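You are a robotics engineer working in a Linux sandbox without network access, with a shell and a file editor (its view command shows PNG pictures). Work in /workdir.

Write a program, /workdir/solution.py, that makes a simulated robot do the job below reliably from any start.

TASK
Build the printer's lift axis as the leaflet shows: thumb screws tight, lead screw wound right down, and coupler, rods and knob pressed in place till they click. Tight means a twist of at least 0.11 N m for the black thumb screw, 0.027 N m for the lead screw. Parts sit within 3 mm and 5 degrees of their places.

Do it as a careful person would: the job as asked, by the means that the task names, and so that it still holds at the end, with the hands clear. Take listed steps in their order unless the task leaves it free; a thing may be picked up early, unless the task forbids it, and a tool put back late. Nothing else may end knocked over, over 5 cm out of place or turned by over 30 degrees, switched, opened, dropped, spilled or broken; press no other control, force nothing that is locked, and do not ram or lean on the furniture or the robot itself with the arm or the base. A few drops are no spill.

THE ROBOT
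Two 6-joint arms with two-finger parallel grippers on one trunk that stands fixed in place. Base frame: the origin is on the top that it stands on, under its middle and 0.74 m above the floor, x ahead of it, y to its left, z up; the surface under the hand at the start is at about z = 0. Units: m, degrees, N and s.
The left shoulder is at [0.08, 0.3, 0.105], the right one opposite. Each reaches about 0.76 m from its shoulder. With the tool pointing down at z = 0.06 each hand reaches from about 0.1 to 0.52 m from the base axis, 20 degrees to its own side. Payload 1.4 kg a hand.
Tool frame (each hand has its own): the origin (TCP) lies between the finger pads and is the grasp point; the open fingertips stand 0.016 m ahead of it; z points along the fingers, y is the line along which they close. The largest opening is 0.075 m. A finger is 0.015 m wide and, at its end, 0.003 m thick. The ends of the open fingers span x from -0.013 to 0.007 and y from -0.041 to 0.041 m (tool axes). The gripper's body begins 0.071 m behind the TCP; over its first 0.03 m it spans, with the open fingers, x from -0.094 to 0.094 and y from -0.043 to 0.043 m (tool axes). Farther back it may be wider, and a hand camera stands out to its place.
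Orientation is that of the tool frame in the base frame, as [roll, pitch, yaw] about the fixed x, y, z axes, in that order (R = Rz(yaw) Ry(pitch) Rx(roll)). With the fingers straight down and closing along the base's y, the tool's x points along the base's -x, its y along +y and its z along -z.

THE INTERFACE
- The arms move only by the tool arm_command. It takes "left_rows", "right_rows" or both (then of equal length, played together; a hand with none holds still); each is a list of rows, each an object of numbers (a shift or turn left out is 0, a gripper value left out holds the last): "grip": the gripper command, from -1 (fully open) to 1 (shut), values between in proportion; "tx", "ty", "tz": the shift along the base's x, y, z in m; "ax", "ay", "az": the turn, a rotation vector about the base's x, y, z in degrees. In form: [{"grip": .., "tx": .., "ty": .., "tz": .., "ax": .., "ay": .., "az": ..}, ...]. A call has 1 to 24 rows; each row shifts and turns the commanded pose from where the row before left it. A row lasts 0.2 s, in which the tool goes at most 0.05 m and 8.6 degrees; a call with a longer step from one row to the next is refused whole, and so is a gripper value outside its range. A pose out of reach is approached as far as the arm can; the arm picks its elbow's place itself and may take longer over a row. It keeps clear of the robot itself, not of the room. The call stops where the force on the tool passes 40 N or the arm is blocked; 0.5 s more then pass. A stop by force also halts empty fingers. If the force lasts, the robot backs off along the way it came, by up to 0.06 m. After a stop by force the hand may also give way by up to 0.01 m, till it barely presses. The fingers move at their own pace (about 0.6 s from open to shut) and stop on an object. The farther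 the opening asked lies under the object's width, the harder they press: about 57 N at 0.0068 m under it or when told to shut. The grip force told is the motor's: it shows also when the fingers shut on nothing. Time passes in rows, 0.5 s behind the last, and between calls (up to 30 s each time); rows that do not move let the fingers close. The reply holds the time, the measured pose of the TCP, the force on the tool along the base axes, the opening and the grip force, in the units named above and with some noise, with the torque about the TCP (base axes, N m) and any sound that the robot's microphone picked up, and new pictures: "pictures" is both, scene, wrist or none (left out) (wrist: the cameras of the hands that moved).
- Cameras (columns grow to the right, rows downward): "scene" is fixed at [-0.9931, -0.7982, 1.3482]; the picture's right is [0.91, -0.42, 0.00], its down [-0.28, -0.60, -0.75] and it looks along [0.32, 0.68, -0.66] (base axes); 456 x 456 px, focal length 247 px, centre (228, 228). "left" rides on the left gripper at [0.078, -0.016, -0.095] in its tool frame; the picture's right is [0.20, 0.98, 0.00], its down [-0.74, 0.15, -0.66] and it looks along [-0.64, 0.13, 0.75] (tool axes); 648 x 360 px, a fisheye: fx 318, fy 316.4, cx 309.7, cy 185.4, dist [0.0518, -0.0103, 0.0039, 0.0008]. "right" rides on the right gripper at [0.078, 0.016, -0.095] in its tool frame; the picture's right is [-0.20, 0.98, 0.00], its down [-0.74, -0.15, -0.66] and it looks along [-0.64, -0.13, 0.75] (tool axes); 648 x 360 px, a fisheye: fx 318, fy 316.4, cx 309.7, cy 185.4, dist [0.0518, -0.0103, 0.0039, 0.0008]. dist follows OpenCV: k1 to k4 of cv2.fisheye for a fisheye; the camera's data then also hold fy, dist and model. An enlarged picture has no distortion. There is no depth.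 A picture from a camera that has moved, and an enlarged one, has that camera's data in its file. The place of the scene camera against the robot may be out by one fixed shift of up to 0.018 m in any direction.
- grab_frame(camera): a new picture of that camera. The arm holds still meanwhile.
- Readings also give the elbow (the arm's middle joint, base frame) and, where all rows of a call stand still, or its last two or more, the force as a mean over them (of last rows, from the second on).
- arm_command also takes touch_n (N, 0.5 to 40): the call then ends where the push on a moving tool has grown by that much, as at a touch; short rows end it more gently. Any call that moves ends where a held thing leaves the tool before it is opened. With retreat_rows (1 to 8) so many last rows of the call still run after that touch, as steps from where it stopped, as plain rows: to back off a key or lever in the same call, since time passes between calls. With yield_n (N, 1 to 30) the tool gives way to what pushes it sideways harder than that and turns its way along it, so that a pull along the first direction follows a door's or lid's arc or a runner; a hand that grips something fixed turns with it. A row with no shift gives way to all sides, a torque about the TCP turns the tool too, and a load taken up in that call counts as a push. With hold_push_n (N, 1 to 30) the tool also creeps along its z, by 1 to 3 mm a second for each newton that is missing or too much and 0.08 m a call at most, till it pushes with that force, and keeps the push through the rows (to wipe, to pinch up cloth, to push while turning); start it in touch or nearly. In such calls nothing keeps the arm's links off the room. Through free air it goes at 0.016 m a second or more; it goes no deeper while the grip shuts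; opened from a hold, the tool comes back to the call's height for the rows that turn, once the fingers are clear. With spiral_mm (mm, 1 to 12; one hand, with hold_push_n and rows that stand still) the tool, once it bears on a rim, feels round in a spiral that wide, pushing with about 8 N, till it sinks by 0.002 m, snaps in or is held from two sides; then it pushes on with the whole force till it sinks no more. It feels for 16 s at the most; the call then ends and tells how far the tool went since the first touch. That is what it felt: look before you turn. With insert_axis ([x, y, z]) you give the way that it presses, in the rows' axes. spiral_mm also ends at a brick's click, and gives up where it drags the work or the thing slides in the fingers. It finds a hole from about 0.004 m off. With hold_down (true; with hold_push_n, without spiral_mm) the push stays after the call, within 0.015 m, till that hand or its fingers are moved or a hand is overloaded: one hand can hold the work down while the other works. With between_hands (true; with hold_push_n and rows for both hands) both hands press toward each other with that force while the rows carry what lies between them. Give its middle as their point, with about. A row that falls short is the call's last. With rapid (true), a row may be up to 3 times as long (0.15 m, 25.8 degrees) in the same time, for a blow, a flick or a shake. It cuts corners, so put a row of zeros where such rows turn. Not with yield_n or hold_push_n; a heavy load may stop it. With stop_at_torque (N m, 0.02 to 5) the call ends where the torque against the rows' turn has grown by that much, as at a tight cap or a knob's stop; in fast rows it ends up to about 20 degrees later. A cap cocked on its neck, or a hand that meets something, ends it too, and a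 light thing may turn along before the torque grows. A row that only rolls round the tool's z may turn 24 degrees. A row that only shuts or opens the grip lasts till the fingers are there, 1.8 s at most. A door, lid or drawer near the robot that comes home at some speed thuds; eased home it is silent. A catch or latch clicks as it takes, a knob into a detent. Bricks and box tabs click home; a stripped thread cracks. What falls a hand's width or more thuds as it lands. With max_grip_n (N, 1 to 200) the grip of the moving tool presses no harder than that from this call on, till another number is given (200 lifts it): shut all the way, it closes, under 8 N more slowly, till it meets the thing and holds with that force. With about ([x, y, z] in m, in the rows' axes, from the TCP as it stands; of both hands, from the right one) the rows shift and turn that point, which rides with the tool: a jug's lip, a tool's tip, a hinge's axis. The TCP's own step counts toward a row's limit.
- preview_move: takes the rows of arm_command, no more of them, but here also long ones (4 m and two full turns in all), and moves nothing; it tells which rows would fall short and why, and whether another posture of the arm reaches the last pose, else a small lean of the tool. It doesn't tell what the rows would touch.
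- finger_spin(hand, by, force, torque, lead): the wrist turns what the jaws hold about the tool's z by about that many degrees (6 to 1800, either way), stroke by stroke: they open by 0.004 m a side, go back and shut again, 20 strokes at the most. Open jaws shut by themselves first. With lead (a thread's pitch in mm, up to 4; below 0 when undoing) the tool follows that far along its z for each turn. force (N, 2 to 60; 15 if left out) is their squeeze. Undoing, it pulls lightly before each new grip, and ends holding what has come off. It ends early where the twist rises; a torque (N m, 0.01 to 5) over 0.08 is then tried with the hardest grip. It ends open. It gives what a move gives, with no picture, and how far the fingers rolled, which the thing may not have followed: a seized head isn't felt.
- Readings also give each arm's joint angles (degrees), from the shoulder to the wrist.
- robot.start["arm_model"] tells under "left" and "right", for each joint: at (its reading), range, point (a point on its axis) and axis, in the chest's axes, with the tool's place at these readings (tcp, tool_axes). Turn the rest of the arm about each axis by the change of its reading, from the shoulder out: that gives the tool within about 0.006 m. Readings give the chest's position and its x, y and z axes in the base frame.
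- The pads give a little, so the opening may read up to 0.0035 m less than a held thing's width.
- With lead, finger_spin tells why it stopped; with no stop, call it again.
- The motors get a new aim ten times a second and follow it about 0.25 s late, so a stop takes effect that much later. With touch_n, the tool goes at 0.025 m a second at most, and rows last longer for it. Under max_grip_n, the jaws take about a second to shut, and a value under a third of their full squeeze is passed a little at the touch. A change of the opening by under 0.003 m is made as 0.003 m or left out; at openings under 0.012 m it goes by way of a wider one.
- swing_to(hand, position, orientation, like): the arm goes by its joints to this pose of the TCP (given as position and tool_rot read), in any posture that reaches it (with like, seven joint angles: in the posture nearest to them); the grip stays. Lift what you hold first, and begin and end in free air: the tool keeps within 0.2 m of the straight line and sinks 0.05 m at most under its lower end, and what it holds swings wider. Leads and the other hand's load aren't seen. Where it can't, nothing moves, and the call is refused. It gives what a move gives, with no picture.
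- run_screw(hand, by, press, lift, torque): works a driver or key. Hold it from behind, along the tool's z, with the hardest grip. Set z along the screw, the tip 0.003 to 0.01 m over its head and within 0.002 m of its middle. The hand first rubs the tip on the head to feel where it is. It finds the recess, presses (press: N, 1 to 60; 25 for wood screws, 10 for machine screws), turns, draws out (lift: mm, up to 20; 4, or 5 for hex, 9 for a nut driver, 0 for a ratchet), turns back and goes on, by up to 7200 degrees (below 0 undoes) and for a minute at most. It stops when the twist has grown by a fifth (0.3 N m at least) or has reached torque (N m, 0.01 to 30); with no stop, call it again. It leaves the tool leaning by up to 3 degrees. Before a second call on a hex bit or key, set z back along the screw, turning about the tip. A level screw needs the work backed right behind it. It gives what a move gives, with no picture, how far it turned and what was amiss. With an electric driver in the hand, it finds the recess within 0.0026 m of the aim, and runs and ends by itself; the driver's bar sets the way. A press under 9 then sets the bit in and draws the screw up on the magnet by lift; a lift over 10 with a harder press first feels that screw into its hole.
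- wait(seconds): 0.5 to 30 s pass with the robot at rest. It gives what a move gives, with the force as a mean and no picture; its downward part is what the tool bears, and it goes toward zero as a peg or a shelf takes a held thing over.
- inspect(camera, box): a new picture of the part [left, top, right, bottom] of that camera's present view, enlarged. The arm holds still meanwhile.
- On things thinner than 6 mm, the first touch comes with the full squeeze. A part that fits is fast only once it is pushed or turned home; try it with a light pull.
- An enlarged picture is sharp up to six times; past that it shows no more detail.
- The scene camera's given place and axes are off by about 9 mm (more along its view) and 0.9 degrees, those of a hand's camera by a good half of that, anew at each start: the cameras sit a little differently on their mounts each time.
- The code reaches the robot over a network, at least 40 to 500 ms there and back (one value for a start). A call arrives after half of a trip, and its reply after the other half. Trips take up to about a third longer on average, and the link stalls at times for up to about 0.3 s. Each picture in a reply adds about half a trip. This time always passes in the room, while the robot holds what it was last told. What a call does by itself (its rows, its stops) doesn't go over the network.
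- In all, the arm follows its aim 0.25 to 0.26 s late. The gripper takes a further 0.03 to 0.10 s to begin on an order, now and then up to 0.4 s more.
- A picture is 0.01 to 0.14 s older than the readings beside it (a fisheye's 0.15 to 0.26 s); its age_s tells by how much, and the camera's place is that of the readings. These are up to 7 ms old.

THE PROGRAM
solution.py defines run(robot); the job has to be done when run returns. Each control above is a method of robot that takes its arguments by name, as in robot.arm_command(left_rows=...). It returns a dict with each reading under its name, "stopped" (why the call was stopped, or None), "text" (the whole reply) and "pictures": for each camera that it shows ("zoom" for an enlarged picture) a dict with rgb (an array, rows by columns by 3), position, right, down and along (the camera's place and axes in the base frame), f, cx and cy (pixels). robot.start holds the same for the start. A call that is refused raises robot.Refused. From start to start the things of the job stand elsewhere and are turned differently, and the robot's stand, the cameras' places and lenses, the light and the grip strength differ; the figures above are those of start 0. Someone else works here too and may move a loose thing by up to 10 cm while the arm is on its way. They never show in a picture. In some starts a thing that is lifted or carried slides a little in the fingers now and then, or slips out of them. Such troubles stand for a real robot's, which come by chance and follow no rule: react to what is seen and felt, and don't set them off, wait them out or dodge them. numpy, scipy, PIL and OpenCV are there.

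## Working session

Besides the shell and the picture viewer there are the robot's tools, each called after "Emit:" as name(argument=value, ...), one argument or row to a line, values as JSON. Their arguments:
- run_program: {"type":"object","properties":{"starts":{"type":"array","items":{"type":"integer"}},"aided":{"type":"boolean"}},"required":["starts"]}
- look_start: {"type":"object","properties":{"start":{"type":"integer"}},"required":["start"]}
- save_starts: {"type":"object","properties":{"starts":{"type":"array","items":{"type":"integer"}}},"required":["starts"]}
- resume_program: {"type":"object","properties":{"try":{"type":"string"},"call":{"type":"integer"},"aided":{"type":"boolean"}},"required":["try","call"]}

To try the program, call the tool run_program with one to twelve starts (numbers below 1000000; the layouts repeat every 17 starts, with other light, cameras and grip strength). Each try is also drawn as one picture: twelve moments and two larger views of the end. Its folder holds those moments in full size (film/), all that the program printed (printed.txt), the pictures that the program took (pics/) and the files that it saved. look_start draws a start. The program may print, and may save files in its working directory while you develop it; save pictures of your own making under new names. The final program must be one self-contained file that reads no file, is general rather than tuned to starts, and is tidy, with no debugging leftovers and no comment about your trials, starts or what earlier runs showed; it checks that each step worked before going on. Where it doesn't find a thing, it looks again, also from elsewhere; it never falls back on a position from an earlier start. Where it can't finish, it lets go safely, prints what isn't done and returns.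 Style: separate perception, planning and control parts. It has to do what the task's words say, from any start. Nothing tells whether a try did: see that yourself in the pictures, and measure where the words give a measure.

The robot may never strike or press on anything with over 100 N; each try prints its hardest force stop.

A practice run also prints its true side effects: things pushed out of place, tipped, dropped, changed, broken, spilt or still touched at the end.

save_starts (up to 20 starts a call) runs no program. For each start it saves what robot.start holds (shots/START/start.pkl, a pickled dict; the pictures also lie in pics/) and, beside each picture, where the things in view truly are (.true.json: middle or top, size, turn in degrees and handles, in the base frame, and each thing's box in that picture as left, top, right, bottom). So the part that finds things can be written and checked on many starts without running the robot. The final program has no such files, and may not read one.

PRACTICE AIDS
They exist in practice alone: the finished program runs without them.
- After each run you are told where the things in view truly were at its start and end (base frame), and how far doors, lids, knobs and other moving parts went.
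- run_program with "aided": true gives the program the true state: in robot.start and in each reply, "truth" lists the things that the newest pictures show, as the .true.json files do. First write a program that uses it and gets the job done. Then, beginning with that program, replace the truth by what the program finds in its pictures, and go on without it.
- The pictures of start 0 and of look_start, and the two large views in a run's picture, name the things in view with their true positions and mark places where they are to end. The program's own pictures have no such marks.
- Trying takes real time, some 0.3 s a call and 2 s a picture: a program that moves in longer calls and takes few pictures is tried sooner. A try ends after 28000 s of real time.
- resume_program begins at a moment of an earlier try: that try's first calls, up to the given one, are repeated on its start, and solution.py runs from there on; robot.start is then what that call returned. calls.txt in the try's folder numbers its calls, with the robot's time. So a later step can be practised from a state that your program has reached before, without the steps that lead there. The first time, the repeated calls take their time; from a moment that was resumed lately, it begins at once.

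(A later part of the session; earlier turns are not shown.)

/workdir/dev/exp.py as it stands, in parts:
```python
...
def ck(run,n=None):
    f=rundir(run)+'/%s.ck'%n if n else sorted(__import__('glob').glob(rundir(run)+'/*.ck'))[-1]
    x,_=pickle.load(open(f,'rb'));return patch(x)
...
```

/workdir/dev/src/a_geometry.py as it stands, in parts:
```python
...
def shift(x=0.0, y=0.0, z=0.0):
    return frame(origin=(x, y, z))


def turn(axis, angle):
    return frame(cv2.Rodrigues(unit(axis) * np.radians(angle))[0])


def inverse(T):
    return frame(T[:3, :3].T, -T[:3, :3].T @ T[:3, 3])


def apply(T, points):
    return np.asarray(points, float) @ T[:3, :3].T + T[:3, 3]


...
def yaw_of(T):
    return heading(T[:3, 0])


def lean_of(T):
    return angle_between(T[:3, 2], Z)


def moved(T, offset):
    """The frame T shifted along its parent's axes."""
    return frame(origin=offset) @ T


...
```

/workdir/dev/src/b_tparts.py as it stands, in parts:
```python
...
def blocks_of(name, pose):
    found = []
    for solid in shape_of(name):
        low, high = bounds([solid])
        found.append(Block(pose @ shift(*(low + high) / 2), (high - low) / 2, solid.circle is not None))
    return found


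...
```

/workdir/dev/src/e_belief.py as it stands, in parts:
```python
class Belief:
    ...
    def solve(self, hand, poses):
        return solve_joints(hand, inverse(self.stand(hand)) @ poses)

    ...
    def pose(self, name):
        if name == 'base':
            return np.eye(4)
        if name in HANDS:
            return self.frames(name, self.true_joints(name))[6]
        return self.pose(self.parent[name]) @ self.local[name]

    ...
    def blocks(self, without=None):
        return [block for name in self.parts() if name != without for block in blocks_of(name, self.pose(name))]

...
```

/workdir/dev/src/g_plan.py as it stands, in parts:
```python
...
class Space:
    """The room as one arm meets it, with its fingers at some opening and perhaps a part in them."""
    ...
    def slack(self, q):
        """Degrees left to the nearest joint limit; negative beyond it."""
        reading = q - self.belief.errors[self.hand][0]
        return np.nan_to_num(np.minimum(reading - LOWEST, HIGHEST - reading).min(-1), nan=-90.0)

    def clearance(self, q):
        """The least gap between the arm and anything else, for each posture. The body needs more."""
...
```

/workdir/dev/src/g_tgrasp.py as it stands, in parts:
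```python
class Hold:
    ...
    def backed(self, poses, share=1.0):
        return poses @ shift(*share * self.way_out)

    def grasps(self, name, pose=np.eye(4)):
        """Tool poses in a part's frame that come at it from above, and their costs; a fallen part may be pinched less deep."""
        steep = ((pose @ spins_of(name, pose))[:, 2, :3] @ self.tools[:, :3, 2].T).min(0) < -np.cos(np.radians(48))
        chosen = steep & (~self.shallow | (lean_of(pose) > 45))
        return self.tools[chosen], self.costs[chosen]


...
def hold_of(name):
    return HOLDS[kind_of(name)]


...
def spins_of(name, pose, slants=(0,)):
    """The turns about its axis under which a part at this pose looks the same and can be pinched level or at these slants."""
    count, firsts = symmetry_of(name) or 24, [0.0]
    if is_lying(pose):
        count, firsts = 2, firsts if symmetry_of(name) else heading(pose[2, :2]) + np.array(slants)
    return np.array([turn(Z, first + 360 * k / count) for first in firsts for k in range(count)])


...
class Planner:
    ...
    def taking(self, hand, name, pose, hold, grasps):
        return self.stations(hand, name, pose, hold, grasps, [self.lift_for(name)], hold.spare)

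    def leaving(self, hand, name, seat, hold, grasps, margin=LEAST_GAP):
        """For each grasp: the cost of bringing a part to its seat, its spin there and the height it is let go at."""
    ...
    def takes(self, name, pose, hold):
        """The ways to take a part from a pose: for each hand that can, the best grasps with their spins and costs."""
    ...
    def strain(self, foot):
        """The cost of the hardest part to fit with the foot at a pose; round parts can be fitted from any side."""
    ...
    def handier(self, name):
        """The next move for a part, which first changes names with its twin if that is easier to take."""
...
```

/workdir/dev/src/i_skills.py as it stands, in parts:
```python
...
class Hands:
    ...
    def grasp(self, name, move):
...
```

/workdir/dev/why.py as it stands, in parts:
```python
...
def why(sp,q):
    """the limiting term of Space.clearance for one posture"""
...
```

```bash
cd /workdir; W=260 dev/lg 046_start0 | cut -c1-260 | tail -50; echo; W=330 dev/lg 046_start12 'STEP fit the coupler' | head -70
```

```text
[97 162] identify name=sleeve 1 merits=[(0.79, 0, 0), (0.27, 90, 65), (0.22, 90, 65), (0.22, 90, -115)]
[101 167] identify name=bushing 1 merits=[(0.9, 0, 0), (0.49, 90, 43), (0.47, 90, 51), (0.44, 78, 52)]
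[103 171] identify name=carriage merits=[(0.86, 0, 1), (0.13, 0, 146), (0.09, 0, 150), (0.07, 0, 85)]
[106 176] identify name=stand merits=[(0.82, 0, 0), (0.62, 0, 180), (0.28, 0, 6), (0.12, 0, 52)]
[110 184] identify name=top block merits=[(0.71, 0, 1), (0.71, 0, -179), (0.19, 0, 20), (0.18, 0, 62)]
[113 190] orient merits=[[(0.77, 105), (0.73, 159)], [(0.1, 81), (0.0, 159)]]
[113 190] fit#34 right screw 1 sup 0.14 n 101 surprise 2.0 BAD [-0.  -0.4  1.   1.3  0.   0. ]
[113 190] fit#35 right screw 2 sup 0.29 n 102 surprise 2.0 BAD [-0.3 -0.3  1.   1.  -0.7  0. ]
[116 196] identify name=screw 1 merits=[(0.85, 90, 129), (0.84, 90, 130), (0.84, 90, 130), (0.84, 90, 129)]
[119 205] identify name=screw 2 merits=[(0.84, 90, 144), (0.84, 90, 144), (0.84, 90, 144), (0.84, 90, 144)]
[119 205] COMPARE foot [-2, -2, 1] 0/0 | carriage [-2, -1, 0] 0/0 | top block [-4, -2, 1] 0/0 | strap [-3, -2, 0] 0/0 | motor [-1, -2, 0] 0/0 | knob [-3, -4, 0] 0/0 | coupler [-4, -3, 0] 90/90 | bushing 1 [-1, -1, 0] 0/0 | bushing 2 [-2, -3, 0] 0/0 | sleeve 1 
[119 205] STEP turn the foot into reach cpu 35 rss 498 foot [0.156, 0.019] -165 | 
[119 205] site site=(array([ 0.169, -0.009]), 36) move=1.9674
[128 225] gripped name=foot w=0.0538 miss=[-0.6 -0.2 -0. ]
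[131 228] fit#40 left foot sup 0.12 n 257 surprise 1.0 BAD [ 0.8 -0.1  0.2 -0.   0.2  0.1]
[132 228] held name=foot merits=[0.07 0.33 0.34 0.31] changes=[[0, 0, 0, 0, 0, 0], [1, 1, -9, 0, 2, -2], [1, 0, -8, -1, 3, -3], [1, 1, -8, 0, 2, -2]]
[143 242] SETTLE [[-5.8, 12.4, -1.4], [-5.0, 10.9, -1.5], [-4.3, 8.6, -1.6], [-2.9, 6.1, -1.1], [-2.6, 4.0, -0.6], [-2.2, 4.0, -0.9], [-2.1, 3.6, -0.3], [-1.9, 3.5, -0.5], [-2.0, 3.2, -0.4], [-1.7, 3.3, -0.3]] dq [-0.01 -0.03  0.08  0.64 -0.06  0.07] q [-61.  
[145 245] lowered name=foot height=1.8583 floor=0.0 F=[1.4 0.  0.8] lat=[-1.4  2.5]
[153 260] STEP fit the motor cpu 40 rss 498 foot [0.17, -0.003] -143 | 
[153 260] move name=motor hand=left cost=0.6026 tilt=0.0 pinch=[0.   0.   0.03] relay=False
[163 274] gripped name=motor w=0.0417 miss=[-0.4 -0.3  0.5]
[167 280]   reply arm_command {} stopped in row 3 (left hand): the held thing left the tool; the commanded pose is now the measured one []
[167 282] MISHAP Setback the left arm stopped: stopped in row 3 (left hand): the held thing left the tool; the commanded pose is now the measured one ['fit', 'put', 'arrive', 'approach', 'travel', 'follow']
[181 304] identify name=motor merits=[(0.76, 0, 48), (0.76, 0, 48), (0.34, 90, 53), (0.25, 90, 129)]
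[181 304] move name=motor hand=left cost=0.6025 tilt=0.0 pinch=[0.   0.   0.03] relay=False
[188 313] gripped name=motor w=0.0417 miss=[ 0.6  0.1 -0.4]
[196 327] fit#53 right motor sup 0.40 n 310 surprise 2.0 BAD [-0.2  0.   0.5 -0.1  0.4 -0.1]
[198 327] fit#61 left motor sup 0.14 n 333 surprise 1.7 BAD [-0.6  0.4 -0.3 -0.1 -0.3 -0.1]
[198 327] fit#63 left motor sup 0.22 n 324 surprise 3.0 BAD [ 0.7 -0.7  0.   0.1 -0.1  0.2]
[198 327] fit#65 left motor sup 0.23 n 324 surprise 2.8 BAD [ 0.5 -0.6 -0.   0.1 -0.   0.2]
[198 327] held name=motor merits=[0.61 0.59 0.58 0.59 0.43 0.42 0.43] changes=[[1, 0, 0, 0, 0, 0], [1, 0, 0, 0, 0, 0], [0, 0, 0, 0, 0, 0], [1, 0, 0, 0, 0, 0], [-3, 1, 1, 0, 0, 1], [-3, 1, 1, 0, 0, 1], [-2, 1, 1, 0, 0, 0]]
[201 336] enter name=motor attempt=0 push=0.0 past=5.1951 F=[ 0.2 -0.8 -2.2]
[203 339] lowered name=motor height=-0.1268 floor=0.0 F=[ 0.5  0.2 -2.2] lat=[ 0.  -0.8]
[207 342] check name=motor seen=True off=[-0.1361 -0.1782  0.3982] angle=0.3032
[207 342] STEP fit the strap cpu 49 rss 498 foot [0.17, -0.003] -143 | motor [0, -1, 0]/0
[207 342] MISHAP Missing the strap is not where it was ['fit', 'fetch']
[213 356] MISHAP Missing the strap is not where it was ['fit', 'fetch']
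[217 361] MISHAP Missing the strap is not where it was ['fit', 'fetch']
[221 366] MISHAP Missing the strap is not where it was ['fit', 'fetch']
[225 372] MISHAP Missing the strap is not where it was ['fit', 'fetch']
[229 377] MISHAP Missing the strap is not where it was ['fit', 'fetch']
[233 383] MISHAP Missing the strap is not where it was ['fit', 'fetch']
[237 388] MISHAP Missing the strap is not where it was ['fit', 'fetch']
[243 397] MISHAP Missing the strap is not where it was ['fit', 'fetch']
[247 402] MISHAP Missing the strap is not where it was ['fit', 'fetch']
[251 407] MISHAP Missing the strap is not where it was ['fit', 'fetch']
[255 412] MISHAP Missing the strap is not where it was ['fit', 'fetch']
[259 417] MISHAP Missing the strap is not where it was ['fit', 'fetch']
[263 422] MISHAP Missing the strap is not where it was ['fit', 'fetch']
[269 434] END foot [0.17, -0.003] -143 | motor [0, -1, 0]/0

[645 1325] STEP fit the coupler cpu 87 rss 502 foot [0.293, -0.062] -71 | screw 1 [-1, 0, 0]/0 | screw 2 [0, 0, 0]/0
[645 1325] move name=coupler hand=left cost=6.151 tilt=44.0 pinch=[0.0014 0.     0.0164] relay=False
[655 1344] gripped name=coupler w=0.0178 miss=[ 0.4  0.8 -0.6]
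[656 1346] FAKE SLIDE coupler to find [-2.6 -0.  -3.6 -0.   4.   0. ]
[666 1364] fit#241 right coupler sup 0.33 n 62 surprise 3.0 BAD [-0.5  0.3 -2.3  0.1  0.6 -0. ]
[668 1364] held name=coupler merits=[0.5  0.75 0.76 0.76 0.74 0.74 0.75] changes=[[-2, 0, -1, 0, 4, 0], [-3, 0, -4, 0, 7, 0], [-3, 0, -4, 0, 6, 0], [-3, 0, -4, 0, 6, 1], [-3, 0, -4, 0, 6, -1], [-3, 0, -4, 0, 6, 0], [-3, 0, -4, 0, 6, 0]]
[669 1372] MISHAP Setback the coupler has slid in the fingers ['fit', 'put', 'lower', 'enter', 'look']
[681 1379] held name=coupler merits=[0.8  0.59 0.63 0.65 0.76 0.76 0.76] changes=[[0, 0, 0, 0, -1, 0], [-2, 0, -1, 0, 3, 1], [-2, 0, 0, 1, 3, 0], [-1, 0, 0, 0, 3, -1], [0, 0, 0, 0, -1, 0], [0, 0, 0, -1, -1, 0], [0, 0, 0, 0, -1, 0]]
[691 1399] enter name=coupler attempt=0 push=0.0 past=3.6308 F=[-0.1  1.   0.5]
[693 1402] lowered name=coupler height=1.3957 floor=2.0 F=[-0.4  0.  -0.6] lat=[-0.4 -0.7]
[694 1404] press push=4.0 height=1.5657 F=[-0.2  1.9  4.1] lat=[ 0.5 -0.4]
[695 1407] press push=7.0 height=1.6945 F=[-0.2 -1.5  6.2] lat=[ 0.3 -0.4]
[696 1409] press push=10.0 height=2.4283 F=[-0.9  0.4  9.1] lat=[ 0.8 -0.3]
[697 1411] press push=13.0 height=3.4229 F=[ 0.9 -1.2 11.2] lat=[ 0.7 -0.8]
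[698 1411]   reply arm_command {} None ['heard: snap']
[698 1413] press push=16.0 height=3.0843 F=[ 1.9 -0.2 12.4] lat=[ 1.6 -0.7]
[703 1419] check name=coupler seen=True off=[-0.0923 -0.4944 -0.3156] angle=0.425
[703 1419] STEP fit the rod 1 cpu 93 rss 502 foot [0.292, -0.062] -71 | screw 2 [1, 0, 0]/0 | coupler [1, 0, -1]/0
[703 1419] move name=rod 1 hand=right cost=1.2787 tilt=10.0 pinch=[0.    0.    0.108] relay=False
[715 1443] gripped name=rod 1 w=0.0088 miss=[0.1 0.2 1.7]
[716 1445] FAKE SLIDE rod 1 to find [-9.   0.  -3.   0.   5.6  0. ]
[716 1445] MISHAP BadGrasp the rod 1 cannot reach its place in this grasp ['fit', 'put', '__init__']
[719 1449] MISHAP BadGrasp the rod 1 cannot reach its place in this grasp ['recover', 'set_down', 'put', '__init__']
[722 1453] MISHAP BadGrasp the rod 1 cannot reach its place in this grasp ['recover', 'set_down', 'put', '__init__']
[725 1457] MISHAP BadGrasp the rod 1 cannot reach its place in this grasp ['recover', 'set_down', 'put', '__init__']
[728 1461] MISHAP BadGrasp the rod 1 cannot reach its place in this grasp ['recover', 'set_down', 'put', '__init__']
[731 1466] MISHAP BadGrasp the rod 1 cannot reach its place in this grasp ['recover', 'set_down', 'put', '__init__']
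[734 1470] MISHAP BadGrasp the rod 1 cannot reach its place in this grasp ['recover', 'set_down', 'put', '__init__']
[737 1474] MISHAP BadGrasp the rod 1 cannot reach its place in this grasp ['recover', 'set_down', 'put', '__init__']
[740 1478] MISHAP BadGrasp the rod 1 cannot reach its place in this grasp ['recover', 'set_down', 'put', '__init__']
[743 1483] MISHAP BadGrasp the rod 1 cannot reach its place in this grasp ['recover', 'set_down', 'put', '__init__']
[746 1487] MISHAP BadGrasp the rod 1 cannot reach its place in this grasp ['recover', 'set_down', 'put', '__init__']
[749 1491] MISHAP BadGrasp the rod 1 cannot reach its place in this grasp ['recover', 'set_down', 'put', '__init__']
[752 1495] MISHAP BadGrasp the rod 1 cannot reach its place in this grasp ['recover', 'set_down', 'put', '__init__']
[755 1500] MISHAP BadGrasp the rod 1 cannot reach its place in this grasp ['recover', 'set_down', 'put', '__init__']
[764 1518] END foot [0.292, -0.062] -71 | screw 2 [1, 0, 0]/0 | coupler [1, 0, -1]/0
```

```bash
cd /workdir/dev; cat why.py; cat > t1.py <<'E'
from exp import *
x=ck('046_start12','0703');b=x.belief;P=x.planner
m=P.handier('rod 1');print(m.hand,m.cost,m.grasp.round(3))
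for ang in (-5.6,5.6):
  for side in (-.002,.002):
    L=shift(*PINCH)@shift(side,0,0)@turn(Y,ang)@shift(*-PINCH)@inverse(m.grasp)@shift(z=.003);g=inverse(L)
    print(ang,side,180-lean_of(g),[P.leaving(m.hand,'rod 1',SEATS['rod 1'],m.hold,g[None],mg)[0] for mg in (.0008,-.001,-.003,-.006)])
x=ck('046_start0','0207');b=x.belief;P=x.planner
print(b.pose('strap')[:3,3],yaw_of(b.pose('strap')),b.pose('foot')[:3,3],yaw_of(b.pose('foot')))
h=hold_of('strap');t=P.takes('strap',b.pose('strap'),h)
print([(u[0],len(u[2])) for u in t])
G,c=h.grasps('strap')
for hand in HANDS:
    l=P.leaving(hand,'strap',SEATS['strap'],h,G)[0];k=P.taking(hand,'strap',b.pose('strap'),h,G)[0];print(hand,np.isfinite(l).sum(),np.isfinite(k).sum(),(np.isfinite(l)&np.isfinite(k)).sum(),l.min(),k.min())
print(P.strain(b.pose('foot')))
E
python3 t1.py
```

```text
from exp import *
def why(sp,q):
    """the limiting term of Space.clearance for one posture"""
    centres,radii=arm_balls(sp.belief.links(sp.hand,q[None]),sp.on_tool);c=centres[0];count=len(sp.on_tool);nf=len(sp.fingers)
    nm=lambda i:'finger%d'%i if i<nf else 'hand%d'%(i-nf) if i<count else 'arm%d'%(i-count)
    moving=np.r_[:count,count+BELOW_ELBOW:len(radii)];o=[((c[moving,2]-radii[moving]).min(),'table')]
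    for k,B in enumerate(sp.blocks):
        d=B.distance(c[moving])-radii[moving];o.append((d.min(),'%s-%s'%(nm(moving[d.argmin()]),'clutter' if isinstance(B,Clutter) else 'trunk%d'%TRUNK.index(B) if B in TRUNK else 'B%s'%(B.pose[:3,3]*1e3).round().astype(int).tolist())))
    o.append((wrist_reach(q)-0.055,'wrist'));co=np.r_[:nf:5,nf:count];own=count+np.arange(BELOW_ELBOW)
    a=cdist(c[co],c[own])-radii[co,None]-radii[own];i,j=np.unravel_index(a.argmin(),a.shape);o.append((a.min(),'self %s-%s'%(nm(co[i]),nm(own[j]))))
    return [(round(g*1e3,1),n) for g,n in sorted(o)[:2]]
right 1.27866633812407 [[-0.985  0.     0.174 -0.003]
 [ 0.     1.     0.     0.   ]
 [-0.174  0.    -0.985  0.117]
 [ 0.     0.     0.     1.   ]]
-5.6 -0.002 4.399999999999977 [array([inf]), array([inf]), array([inf]), array([inf])]
-5.6 0.002 4.399999999999977 [array([inf]), array([inf]), array([inf]), array([inf])]
5.6 -0.002 15.599999999999966 [array([0.7369]), array([0.7369]), array([0.7369]), array([0.7369])]
5.6 0.002 15.599999999999966 [array([0.7177]), array([0.7177]), array([0.7177]), array([0.7177])]
[0.1483 0.2093 0.0002] -27.361584705088116 [ 0.1688 -0.0061 -0.0001] 36.591191631645614
[('left', 1)]
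left 10 1 0 0.37994082694113895 0.5914648526100376
right 13 0 0 0.38802726250725705 inf
1.9589261146660628
```

```bash
cd /workdir/dev; cat > t1.py <<'E'
from why import *
x=ck('046_start12','0703');b=x.belief;P=x.planner
m=P.handier('rod 1')
L=shift(*PINCH)@turn(Y,-5.6)@shift(*-PINCH)@inverse(m.grasp)@shift(z=.003);g=inverse(L)
seat=SEATS['rod 1'];pose=b.pose('foot')@seat.pose;sp=Space(b,'right',P.blocks('rod 1')+blocks_of('rod 1',pose),0.018)
for spin in spins_of('rod 1',pose):
    T=pose@spin@g;o=[]
    for U in (T,moved(T,0.036*Z),m.hold.backed(T,.33),m.hold.backed(T)):
        q=b.solve('right',U)
        o.append((round(float(sp.slack(q)),1),why(sp,q)[0] if sp.slack(q)>0 else None))
    if o[0][0]>0: print(round(yaw_of(spin)),o)
x=ck('046_start0','0207');b=x.belief;P=x.planner
h=hold_of('strap');G,c=h.grasps('strap');pose=b.pose('strap')
print(b.errors['left'][0],b.shyness)
sp=Space(b,'left',P.blocks('strap')+blocks_of('strap',pose),h.width+h.spare)
for g in G:
  for spin in spins_of('strap',pose):
    T=pose@spin@g;o=[]
    for U in (T,moved(T,0.02*Z),h.backed(T,.33),h.backed(T)):
        q=b.solve('left',U)
        o.append((round(float(sp.slack(q)),1),round(float(sp.clearance(q)[0])*1e3,1) if sp.slack(q)>0 else None,why(sp,q)[0][1] if sp.slack(q)>0 else None))
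    if o[0][0]>0: print(round(np.degrees(np.arcsin(g[0,2]))),(apply(g,PINCH)*1e3).round(),round(yaw_of(spin)),o)
E
python3 t1.py | cut -c1-250
```

```text
0 [(8.7, (np.float64(1.1), 'hand13-B[280, -22, 177]')), (-0.0, None), (7.3, (np.float64(5.0), 'finger4-B[280, -22, 88]')), (4.0, (np.float64(18.4), 'finger51-B[280, -22, 171]'))]
15 [(8.2, (np.float64(1.1), 'hand13-B[280, -22, 177]')), (-0.4, None), (7.1, (np.float64(5.0), 'finger4-B[280, -22, 88]')), (4.5, (np.float64(18.4), 'finger50-B[280, -22, 171]'))]
30 [(7.7, (np.float64(1.1), 'hand13-B[280, -22, 177]')), (-0.9, None), (6.7, (np.float64(5.0), 'finger5-B[280, -22, 88]')), (4.8, (np.float64(18.4), 'finger51-B[280, -22, 171]'))]
45 [(7.0, (np.float64(1.1), 'hand13-B[280, -22, 177]')), (-1.5, None), (6.3, (np.float64(5.0), 'finger5-B[280, -22, 88]')), (4.8, (np.float64(18.4), 'finger51-B[280, -22, 171]'))]
60 [(3.4, (np.float64(1.1), 'hand13-B[280, -22, 177]')), (-2.2, None), (4.8, (np.float64(5.0), 'finger5-B[280, -22, 88]')), (4.5, (np.float64(18.4), 'finger51-B[280, -22, 171]'))]
180 [(0.9, (np.float64(1.1), 'hand13-B[280, -22, 177]')), (-2.2, None), (2.3, (np.float64(5.0), 'finger5-B[280, -22, 88]')), (4.5, (np.float64(18.4), 'finger51-B[280, -22, 171]'))]
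-165 [(6.9, (np.float64(1.1), 'hand13-B[280, -22, 177]')), (-1.6, None), (6.2, (np.float64(5.0), 'finger5-B[280, -22, 88]')), (4.8, (np.float64(18.4), 'finger51-B[280, -22, 171]'))]
-150 [(7.6, (np.float64(1.1), 'hand13-B[280, -22, 177]')), (-1.0, None), (6.7, (np.float64(5.0), 'finger5-B[280, -22, 88]')), (4.9, (np.float64(18.4), 'finger51-B[280, -22, 171]'))]
-135 [(8.2, (np.float64(1.1), 'hand13-B[280, -22, 177]')), (-0.5, None), (7.1, (np.float64(5.0), 'finger4-B[280, -22, 88]')), (4.7, (np.float64(18.4), 'finger51-B[280, -22, 171]'))]
-120 [(8.7, (np.float64(1.1), 'hand13-B[280, -22, 177]')), (-0.1, None), (7.3, (np.float64(5.0), 'finger5-B[280, -22, 88]')), (4.2, (np.float64(18.4), 'finger51-B[280, -22, 171]'))]
-105 [(9.0, (np.float64(1.1), 'hand13-B[280, -22, 177]')), (0.2, (np.float64(3.7), 'finger2-B[280, -22, 88]')), (7.4, (np.float64(5.0), 'finger4-B[280, -22, 88]')), (3.6, (np.float64(18.4), 'finger50-B[280, -22, 171]'))]
-90 [(9.3, (np.float64(1.1), 'hand13-B[280, -22, 177]')), (0.4, (np.float64(3.7), 'finger2-B[280, -22, 88]')), (7.4, (np.float64(5.0), 'finger4-B[280, -22, 88]')), (3.0, (np.float64(18.4), 'finger50-B[280, -22, 171]'))]
-75 [(9.4, (np.float64(1.1), 'hand13-B[280, -22, 177]')), (0.5, (np.float64(3.7), 'finger2-B[280, -22, 88]')), (7.4, (np.float64(5.0), 'finger4-B[280, -22, 88]')), (2.6, (np.float64(18.4), 'finger50-B[280, -22, 171]'))]
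-60 [(9.5, (np.float64(1.1), 'hand13-B[280, -22, 177]')), (0.5, (np.float64(3.7), 'finger2-B[280, -22, 88]')), (7.4, (np.float64(5.0), 'finger4-B[280, -22, 88]')), (2.4, (np.float64(18.4), 'finger50-B[280, -22, 171]'))]
-45 [(9.4, (np.float64(1.1), 'hand13-B[280, -22, 177]')), (0.5, (np.float64(3.7), 'finger2-B[280, -22, 88]')), (7.4, (np.float64(5.0), 'finger4-B[280, -22, 88]')), (2.5, (np.float64(18.4), 'finger50-B[280, -22, 171]'))]
-30 [(9.3, (np.float64(1.1), 'hand13-B[280, -22, 177]')), (0.4, (np.float64(3.7), 'finger3-B[280, -22, 88]')), (7.4, (np.float64(5.0), 'finger4-B[280, -22, 88]')), (2.9, (np.float64(18.4), 'finger50-B[280, -22, 171]'))]
-15 [(9.1, (np.float64(1.1), 'hand13-B[280, -22, 177]')), (0.2, (np.float64(3.7), 'finger3-B[280, -22, 88]')), (7.4, (np.float64(5.0), 'finger4-B[280, -22, 88]')), (3.5, (np.float64(18.4), 'finger50-B[280, -22, 171]'))]
[ 0.6385  0.4865  0.4381  2.2376  3.9703 -0.6493] 0.0
-44 [0. 0. 9.] 0 [(16.2, -11.0, 'table'), (12.0, 9.0, 'table'), (12.9, -0.4, 'table'), (6.1, 9.8, 'arm12-clutter')]
-38 [0. 0. 9.] 0 [(19.5, -1.4, 'table'), (14.9, 12.6, 'finger0-B[148, 209, 4]'), (16.0, 7.0, 'finger0-B[148, 209, 4]'), (9.2, 26.8, 'finger0-B[148, 209, 4]')]
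-32 [0. 0. 9.] 0 [(22.6, -1.2, 'table'), (17.8, 12.8, 'finger0-B[148, 209, 4]'), (19.1, 7.5, 'finger0-B[148, 209, 4]'), (12.1, 29.6, 'finger0-B[148, 209, 4]')]
-32 [0. 0. 9.] 180 [(6.6, -59.8, 'self hand24-arm2'), (9.4, -62.1, 'self hand23-arm2'), (1.5, -64.9, 'self hand23-arm2'), (-11.3, None, None)]
-26 [0. 0. 9.] 0 [(25.6, -1.0, 'table'), (20.6, 13.0, 'finger0-B[148, 209, 4]'), (22.0, 8.1, 'finger0-B[148, 209, 4]'), (14.9, 26.1, 'finger0-B[148, 209, 4]')]
-26 [0. 0. 9.] 180 [(8.4, -56.7, 'self hand23-arm2'), (12.9, -53.9, 'self hand23-arm2'), (11.7, -60.0, 'self hand23-arm2'), (3.8, -48.8, 'self hand3-arm2')]
-20 [0. 0. 9.] 0 [(28.5, -0.6, 'table'), (23.2, 11.4, 'finger0-B[148, 209, 4]'), (24.8, 8.7, 'finger0-B[148, 209, 4]'), (17.5, 22.4, 'self hand30-arm4')]
-20 [0. 0. 9.] 180 [(10.5, -49.0, 'self hand23-arm2'), (12.3, -46.1, 'self hand23-arm2'), (13.8, -48.4, 'self hand23-arm2'), (6.8, -55.7, 'self hand3-arm2')]
-10 [0. 0. 9.] 0 [(32.8, -8.2, 'self hand30-arm1'), (27.3, 0.8, 'self hand30-arm3'), (28.8, -1.4, 'self hand30-arm1'), (21.3, 12.1, 'self hand30-arm3')]
0 [0. 0. 9.] 0 [(29.0, -24.1, 'self hand30-arm1'), (30.6, -13.6, 'self hand30-arm1'), (31.7, -16.8, 'self hand30-arm1'), (24.1, 0.5, 'self hand30-arm3')]
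10 [0. 0. 9.] 0 [(23.6, -32.1, 'self hand30-arm1'), (27.7, -27.3, 'self hand30-arm1'), (26.3, -29.6, 'self hand30-arm1'), (25.6, -11.4, 'self hand30-arm1')]
20 [0. 0. 9.] 0 [(18.6, -26.1, 'self hand30-arm1'), (23.0, -31.3, 'self hand30-arm1'), (21.4, -29.2, 'self hand30-arm1'), (25.3, -19.9, 'self hand30-arm1')]
26 [0. 0. 9.] 0 [(16.0, -28.2, 'self hand29-arm1'), (20.5, -27.7, 'self hand30-arm1'), (18.8, -26.2, 'self hand29-arm1'), (23.7, -19.9, 'self hand30-arm1')]
32 [0. 0. 9.] 0 [(13.6, -22.5, 'self hand28-arm1'), (18.2, -26.2, 'self hand29-arm1'), (16.6, -28.2, 'self hand28-arm1'), (20.1, -24.9, 'self hand22-arm2')]
38 [0. 0. 9.] 0 [(11.7, -23.5, 'self hand27-arm1'), (16.3, -27.4, 'self hand28-arm1'), (14.9, -27.0, 'self hand27-arm1'), (12.8, -35.9, 'self hand22-arm2')]
44 [0. 0. 9.] 0 [(10.3, -24.1, 'self hand23-arm2'), (14.9, -24.5, 'self hand27-arm1'), (13.7, -27.3, 'self hand23-arm2'), (2.4, -37.0, 'self hand22-arm2')]
-44 [18.  0.  9.] 0 [(14.2, -11.0, 'table'), (10.1, 5.6, 'arm13-B[324, 57, 30]'), (10.8, -0.4, 'table'), (4.1, -5.8, 'arm12-clutter')]
-38 [18.  0.  9.] 0 [(17.7, -1.4, 'table'), (13.4, 12.6, 'finger0-B[148, 209, 4]'), (14.3, 7.0, 'finger0-B[148, 209, 4]'), (7.5, 13.8, 'arm13-clutter')]
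-32 [18.  0.  9.] 0 [(21.3, -1.2, 'table'), (16.7, 12.8, 'finger0-B[148, 209, 4]'), (17.8, 7.5, 'finger0-B[148, 209, 4]'), (10.9, 30.0, 'finger0-B[148, 209, 4]')]
-26 [18.  0.  9.] 0 [(24.7, -1.0, 'table'), (19.9, 13.0, 'finger0-B[148, 209, 4]'), (21.2, 8.1, 'finger0-B[148, 209, 4]'), (14.2, 30.0, 'finger0-B[148, 209, 4]')]
-26 [18.  0.  9.] 180 [(5.1, -64.4, 'self hand23-arm2'), (5.3, -60.6, 'self hand23-arm2'), (-1.0, None, None), (-11.3, None, None)]
-20 [18.  0.  9.] 0 [(28.1, -0.6, 'table'), (23.0, 13.3, 'finger0-B[148, 209, 4]'), (24.4, 8.7, 'finger0-B[148, 209, 4]'), (17.3, 30.0, 'finger0-B[148, 209, 4]')]
-20 [18.  0.  9.] 180 [(11.0, -60.7, 'self hand23-arm2'), (10.9, -50.9, 'self hand23-arm2'), (11.5, -56.7, 'self hand23-arm2'), (4.0, -53.1, 'self hand3-arm2')]
-10 [18.  0.  9.] 0 [(33.3, 0.2, 'table'), (28.0, 9.1, 'finger0-B[148, 209, 4]'), (29.4, 8.1, 'finger0-B[148, 209, 4]'), (22.0, 21.9, 'self hand30-arm3')]
-10 [18.  0.  9.] 180 [(2.6, -42.8, 'self hand23-arm2'), (2.0, -53.0, 'self hand17-arm2'), (4.9, -53.0, 'self hand17-arm2'), (6.7, -46.1, 'self hand0-arm1')]
0 [18.  0.  9.] 0 [(31.9, -14.1, 'self hand30-arm1'), (32.3, -6.1, 'self hand30-arm1'), (33.7, -8.0, 'self hand30-arm1'), (25.9, 8.0, 'self hand30-arm3')]
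10 [18.  0.  9.] 0 [(25.8, -27.2, 'self hand30-arm1'), (29.8, -22.9, 'self hand30-arm1'), (28.4, -26.0, 'self hand30-arm1'), (28.6, -10.4, 'self hand30-arm1')]
20 [18.  0.  9.] 0 [(20.1, -26.9, 'self hand30-arm1'), (24.4, -32.3, 'self hand30-arm1'), (22.6, -32.2, 'self hand30-arm1'), (28.3, -25.8, 'self hand30-arm1')]
26 [18.  0.  9.] 0 [(16.8, -32.0, 'self hand30-arm1'), (21.3, -30.9, 'self hand30-arm1'), (19.4, -27.7, 'self hand30-arm1'), (25.2, -28.6, 'self hand30-arm1')]
32 [18.  0.  9.] 0 [(13.8, -38.9, 'hand30-trunk2'), (18.4, -26.6, 'self hand30-arm1'), (16.6, -32.0, 'self hand29-arm1'), (22.5, -25.8, 'self hand30-arm1')]
38 [18.  0.  9.] 0 [(11.2, -34.4, 'hand30-trunk2'), (15.8, -34.8, 'self hand29-arm1'), (14.1, -26.2, 'self hand28-arm1'), (20.4, -28.8, 'self hand28-arm1')]
44 [18.  0.  9.] 0 [(8.9, -30.8, 'hand30-trunk2'), (13.5, -31.3, 'self hand28-arm1'), (12.1, -23.6, 'self hand27-arm1'), (14.4, -31.0, 'self hand22-arm2')]
-44 [-18.   0.   9.] 0 [(18.2, -11.0, 'table'), (13.7, 9.0, 'table'), (14.8, -0.4, 'table'), (8.0, 13.6, 'arm13-B[324, 57, 30]')]
-44 [-18.   0.   9.] 180 [(2.1, -58.8, 'self hand24-arm2'), (3.6, -63.9, 'self hand24-arm2'), (-5.6, None, None), (-19.1, None, None)]
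-38 [-18.   0.   9.] 0 [(21.1, -1.4, 'table'), (16.3, 11.8, 'finger0-B[148, 209, 4]'), (17.5, 7.0, 'finger0-B[148, 209, 4]'), (10.7, 26.5, 'finger0-B[148, 209, 4]')]
-38 [-18.   0.   9.] 180 [(3.4, -62.9, 'self hand24-arm2'), (7.5, -55.9, 'self hand23-arm2'), (5.4, -61.1, 'self hand24-arm2'), (-10.2, None, None)]
-32 [-18.   0.   9.] 0 [(23.8, -1.2, 'table'), (18.7, 12.5, 'finger0-B[148, 209, 4]'), (20.2, 7.5, 'finger0-B[148, 209, 4]'), (13.2, 21.4, 'self hand30-arm4')]
-32 [-18.   0.   9.] 180 [(5.4, -55.6, 'self hand24-arm2'), (9.8, -51.7, 'self hand23-arm2'), (8.6, -56.9, 'self hand23-arm2'), (3.7, -54.1, 'self hand23-arm2')]
-26 [-18.   0.   9.] 0 [(26.3, -1.0, 'table'), (21.0, 7.4, 'finger0-B[148, 209, 4]'), (22.6, 8.1, 'finger0-B[148, 209, 4]'), (15.5, 17.4, 'self hand30-arm4')]
-26 [-18.   0.   9.] 180 [(7.7, -45.5, 'self hand23-arm2'), (8.5, -41.5, 'self hand23-arm2'), (10.9, -48.5, 'self hand23-arm2'), (8.7, -48.0, 'self hand3-arm2')]
-20 [-18.   0.   9.] 0 [(28.6, -4.1, 'table'), (23.2, 1.8, 'self hand30-arm3'), (24.8, 3.3, 'finger0-B[148, 209, 4]'), (17.5, 14.4, 'self hand30-arm4')]
-10 [-18.   0.   9.] 0 [(31.3, -16.6, 'self hand30-arm1'), (26.2, -4.7, 'self hand30-arm3'), (27.9, -6.2, 'self hand30-arm1'), (20.3, 4.1, 'self hand30-arm3')]
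0 [-18.   0.   9.] 0 [(26.3, -28.5, 'self hand30-arm1'), (28.5, -17.0, 'self hand30-arm1'), (29.1, -20.5, 'self hand30-arm1'), (22.0, -4.2, 'self hand30-arm3')]
10 [-18.   0.   9.] 0 [(21.6, -29.4, 'self hand30-arm1'), (25.9, -24.9, 'self hand30-arm1'), (24.5, -26.0, 'self hand30-arm1'), (22.3, -7.6, 'self hand30-arm1')]
20 [-18.   0.   9.] 0 [(17.6, -25.2, 'self hand29-arm1'), (22.1, -23.9, 'self hand30-arm1'), (20.5, -24.0, 'self hand29-arm1'), (20.6, -11.6, 'self hand22-arm2')]
26 [-18.   0.   9.] 0 [(15.6, -27.9, 'self hand28-arm1'), (20.2, -25.2, 'self hand28-arm1'), (18.6, -28.6, 'self hand28-arm1'), (17.7, -25.1, 'self hand22-arm2')]
32 [-18.   0.   9.] 0 [(13.9, -27.7, 'self hand27-arm1'), (18.6, -30.0, 'self hand28-arm1'), (17.1, -32.0, 'self hand22-arm2'), (11.7, -36.2, 'self hand22-arm2')]
38 [-18.   0.   9.] 0 [(12.8, -26.7, 'self hand27-arm1'), (17.4, -31.6, 'self hand22-arm2'), (16.1, -35.4, 'self hand22-arm2'), (2.3, -44.9, 'self hand14-arm2')]
44 [-18.   0.   9.] 0 [(11.9, -38.5, 'self hand23-arm2'), (13.2, -32.0, 'self hand22-arm2'), (8.8, -37.9, 'self hand23-arm2'), (-10.7, None, None)]
-44 [0. 0. 9.] 0 [(16.1, -10.2, 'table'), (11.8, 9.8, 'table'), (12.7, 0.4, 'table'), (6.0, 10.0, 'arm12-clutter')]
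-38 [0. 0. 9.] 0 [(19.3, -0.6, 'table'), (14.7, 13.3, 'finger0-B[148, 209, 4]'), (15.8, 7.4, 'finger0-B[148, 209, 4]'), (9.0, 27.5, 'finger0-B[148, 209, 4]')]
-32 [0. 0. 9.] 0 [(22.4, -0.4, 'table'), (17.6, 13.4, 'finger0-B[148, 209, 4]'), (18.9, 7.9, 'finger0-B[148, 209, 4]'), (12.0, 30.0, 'finger0-B[148, 209, 4]')]
-32 [0. 0. 9.] 180 [(6.7, -59.4, 'self hand24-arm2'), (9.5, -62.0, 'self hand23-arm2'), (1.5, -65.0, 'self hand23-arm2'), (-11.3, None, None)]
-26 [0. 0. 9.] 0 [(25.4, -0.2, 'table'), (20.4, 13.7, 'finger0-B[148, 209, 4]'), (21.8, 8.6, 'finger0-B[148, 209, 4]'), (14.8, 26.1, 'self hand30-arm4')]
-26 [0. 0. 9.] 180 [(8.6, -56.8, 'self hand23-arm2'), (13.1, -53.5, 'self hand23-arm2'), (11.8, -59.7, 'self hand23-arm2'), (3.9, -49.3, 'self hand3-arm2')]
-20 [0. 0. 9.] 0 [(28.3, 0.2, 'table'), (23.0, 11.6, 'finger0-B[148, 209, 4]'), (24.6, 9.2, 'finger0-B[148, 209, 4]'), (17.3, 22.3, 'self hand30-arm4')]
-20 [0. 0. 9.] 180 [(10.6, -48.9, 'self hand23-arm2'), (12.3, -46.6, 'self hand23-arm2'), (13.9, -48.0, 'self hand23-arm2'), (6.7, -55.7, 'self hand3-arm2')]
-10 [0. 0. 9.] 0 [(32.6, -8.0, 'self hand30-arm1'), (27.1, 1.2, 'self hand30-arm3'), (28.6, -0.9, 'self hand30-arm1'), (21.1, 12.3, 'self hand30-arm3')]
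0 [0. 0. 9.] 0 [(29.1, -23.8, 'self hand30-arm1'), (30.4, -13.0, 'self hand30-arm1'), (31.8, -16.3, 'self hand30-arm1'), (23.9, 0.7, 'self hand30-arm3')]
10 [0. 0. 9.] 0 [(23.7, -32.2, 'self hand30-arm1'), (27.9, -27.0, 'self hand30-arm1'), (26.4, -29.4, 'self hand30-arm1'), (25.4, -10.8, 'self hand30-arm1')]
20 [0. 0. 9.] 0 [(18.8, -26.5, 'self hand30-arm1'), (23.2, -31.3, 'self hand30-arm1'), (21.6, -29.3, 'self hand30-arm1'), (25.1, -19.5, 'self hand30-arm1')]
26 [0. 0. 9.] 0 [(16.1, -28.2, 'self hand29-arm1'), (20.7, -28.0, 'self hand30-arm1'), (19.0, -26.2, 'self hand29-arm1'), (23.6, -19.8, 'self hand30-arm1')]
32 [0. 0. 9.] 0 [(13.8, -22.5, 'self hand28-arm1'), (18.4, -26.4, 'self hand29-arm1'), (16.8, -28.2, 'self hand28-arm1'), (20.0, -24.5, 'self hand22-arm2')]
38 [0. 0. 9.] 0 [(11.9, -23.2, 'self hand27-arm1'), (16.5, -27.6, 'self hand28-arm1'), (15.1, -27.1, 'self hand27-arm1'), (12.6, -35.5, 'self hand22-arm2')]
44 [0. 0. 9.] 0 [(10.5, -23.8, 'self hand23-arm2'), (15.0, -24.6, 'self hand27-arm1'), (13.8, -26.9, 'self hand23-arm2'), (2.2, -36.9, 'self hand14-arm2')]
-44 [18.  0.  9.] 0 [(14.0, -10.2, 'table'), (9.9, 5.9, 'arm13-B[324, 57, 30]'), (10.6, 0.4, 'table'), (3.9, -5.5, 'arm12-clutter')]
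-38 [18.  0.  9.] 0 [(17.6, -0.6, 'table'), (13.2, 13.3, 'finger0-B[148, 209, 4]'), (14.2, 7.4, 'finger0-B[148, 209, 4]'), (7.4, 14.1, 'arm13-clutter')]
-32 [18.  0.  9.] 0 [(21.1, -0.4, 'table'), (16.5, 13.4, 'finger0-B[148, 209, 4]'), (17.6, 7.9, 'finger0-B[148, 209, 4]'), (10.7, 30.0, 'finger0-B[148, 209, 4]')]
-26 [18.  0.  9.] 0 [(24.5, -0.2, 'table'), (19.7, 13.7, 'finger0-B[148, 209, 4]'), (21.0, 8.6, 'finger0-B[148, 209, 4]'), (14.0, 30.0, 'finger0-B[148, 209, 4]')]
-26 [18.  0.  9.] 180 [(5.1, -64.7, 'self hand23-arm2'), (5.3, -60.0, 'self hand23-arm2'), (-0.9, None, None), (-11.3, None, None)]
-20 [18.  0.  9.] 0 [(27.9, 0.2, 'table'), (22.8, 14.0, 'finger0-B[148, 209, 4]'), (24.2, 9.2, 'finger0-B[148, 209, 4]'), (17.1, 30.0, 'finger0-B[148, 209, 4]')]
-20 [18.  0.  9.] 180 [(11.2, -60.5, 'self hand23-arm2'), (10.7, -50.3, 'self hand23-arm2'), (11.3, -56.2, 'self hand23-arm2'), (3.8, -53.1, 'self hand3-arm2')]
-10 [18.  0.  9.] 0 [(33.1, 1.0, 'table'), (27.7, 9.5, 'finger0-B[148, 209, 4]'), (29.2, 8.5, 'finger0-B[148, 209, 4]'), (21.8, 22.1, 'self hand30-arm3')]
-10 [18.  0.  9.] 180 [(2.5, -43.6, 'self hand23-arm2'), (2.0, -52.9, 'self hand17-arm2'), (4.8, -53.5, 'self hand17-arm2'), (6.6, -45.6, 'self hand0-arm1')]
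0 [18.  0.  9.] 0 [(32.1, -13.8, 'self hand30-arm1'), (32.1, -5.7, 'self hand30-arm1'), (33.5, -7.7, 'self hand30-arm1'), (25.6, 8.1, 'self hand30-arm3')]
10 [18.  0.  9.] 0 [(26.0, -27.2, 'self hand30-arm1'), (30.0, -22.6, 'self hand30-arm1'), (28.6, -25.7, 'self hand30-arm1'), (28.4, -9.8, 'self hand30-arm1')]
20 [18.  0.  9.] 0 [(20.2, -27.3, 'self hand30-arm1'), (24.5, -32.3, 'self hand30-arm1'), (22.8, -32.4, 'self hand30-arm1'), (28.5, -25.4, 'self hand30-arm1')]
26 [18.  0.  9.] 0 [(17.0, -31.4, 'self hand30-arm1'), (21.4, -31.2, 'self hand30-arm1'), (19.6, -28.1, 'self hand30-arm1'), (25.4, -28.5, 'self hand30-arm1')]
32 [18.  0.  9.] 0 [(14.0, -38.9, 'hand30-trunk2'), (18.6, -26.0, 'self hand30-arm1'), (16.7, -32.0, 'self hand29-arm1'), (22.7, -25.9, 'self hand30-arm1')]
38 [18.  0.  9.] 0 [(11.3, -34.4, 'hand30-trunk2'), (15.9, -34.8, 'self hand29-arm1'), (14.2, -26.2, 'self hand28-arm1'), (20.6, -28.5, 'self hand28-arm1')]
44 [18.  0.  9.] 0 [(9.1, -30.8, 'hand30-trunk2'), (13.7, -31.3, 'self hand28-arm1'), (12.3, -22.9, 'self hand27-arm1'), (14.2, -30.9, 'self hand22-arm2')]
-44 [-18.   0.   9.] 0 [(18.0, -10.2, 'table'), (13.5, 9.8, 'table'), (14.6, 0.4, 'table'), (7.8, 14.1, 'arm13-B[324, 57, 30]')]
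-44 [-18.   0.   9.] 180 [(2.2, -59.3, 'self hand24-arm2'), (3.6, -63.6, 'self hand24-arm2'), (-5.6, None, None), (-19.1, None, None)]
-38 [-18.   0.   9.] 0 [(20.9, -0.6, 'table'), (16.1, 11.8, 'finger0-B[148, 209, 4]'), (17.4, 7.4, 'finger0-B[148, 209, 4]'), (10.5, 26.5, 'finger0-B[148, 209, 4]')]
-38 [-18.   0.   9.] 180 [(3.6, -63.0, 'self hand24-arm2'), (7.7, -56.1, 'self hand23-arm2'), (5.4, -60.7, 'self hand24-arm2'), (-10.2, None, None)]
-32 [-18.   0.   9.] 0 [(23.6, -0.4, 'table'), (18.5, 12.4, 'finger0-B[148, 209, 4]'), (20.0, 7.9, 'finger0-B[148, 209, 4]'), (13.0, 21.4, 'self hand30-arm4')]
-32 [-18.   0.   9.] 180 [(5.6, -55.2, 'self hand24-arm2'), (10.0, -51.6, 'self hand23-arm2'), (8.8, -57.0, 'self hand23-arm2'), (3.7, -53.5, 'self hand23-arm2')]
-26 [-18.   0.   9.] 0 [(26.1, -0.2, 'table'), (20.8, 7.6, 'self hand30-arm3'), (22.4, 8.6, 'finger0-B[148, 209, 4]'), (15.3, 17.3, 'self hand30-arm4')]
-26 [-18.   0.   9.] 180 [(7.9, -45.5, 'self hand23-arm2'), (8.5, -41.2, 'self hand23-arm2'), (11.1, -48.3, 'self hand23-arm2'), (8.6, -48.0, 'self hand3-arm2')]
-20 [-18.   0.   9.] 0 [(28.4, -3.8, 'table'), (22.9, 1.9, 'self hand30-arm3'), (24.6, 3.4, 'finger0-B[148, 209, 4]'), (17.3, 14.4, 'self hand30-arm4')]
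-10 [-18.   0.   9.] 0 [(31.4, -16.2, 'self hand30-arm1'), (26.0, -4.6, 'self hand30-arm3'), (27.7, -5.6, 'self hand30-arm1'), (20.1, 4.4, 'self hand30-arm3')]
0 [-18.   0.   9.] 0 [(26.4, -28.1, 'self hand30-arm1'), (28.3, -16.5, 'self hand30-arm1'), (29.2, -20.0, 'self hand30-arm1'), (21.8, -4.0, 'self hand30-arm3')]
10 [-18.   0.   9.] 0 [(21.8, -29.4, 'self hand30-arm1'), (26.1, -24.5, 'self hand30-arm1'), (24.7, -25.8, 'self hand30-arm1'), (22.2, -7.0, 'self hand30-arm1')]
20 [-18.   0.   9.] 0 [(17.8, -25.4, 'self hand29-arm1'), (22.3, -23.9, 'self hand30-arm1'), (20.7, -23.8, 'self hand29-arm1'), (20.5, -11.1, 'self hand22-arm2')]
26 [-18.   0.   9.] 0 [(15.8, -28.0, 'self hand28-arm1'), (20.4, -25.0, 'self hand29-arm1'), (18.8, -28.4, 'self hand28-arm1'), (17.6, -24.5, 'self hand22-arm2')]
32 [-18.   0.   9.] 0 [(14.1, -27.9, 'self hand27-arm1'), (18.8, -29.8, 'self hand28-arm1'), (17.3, -32.2, 'self hand22-arm2'), (11.6, -35.6, 'self hand22-arm2')]
38 [-18.   0.   9.] 0 [(12.9, -27.1, 'self hand27-arm1'), (17.6, -31.7, 'self hand22-arm2'), (16.3, -35.8, 'self hand22-arm2'), (2.1, -44.6, 'self hand14-arm2')]
44 [-18.   0.   9.] 0 [(12.1, -38.1, 'self hand23-arm2'), (13.0, -32.2, 'self hand22-arm2'), (8.6, -37.3, 'self hand23-arm2'), (-10.6, None, None)]
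```

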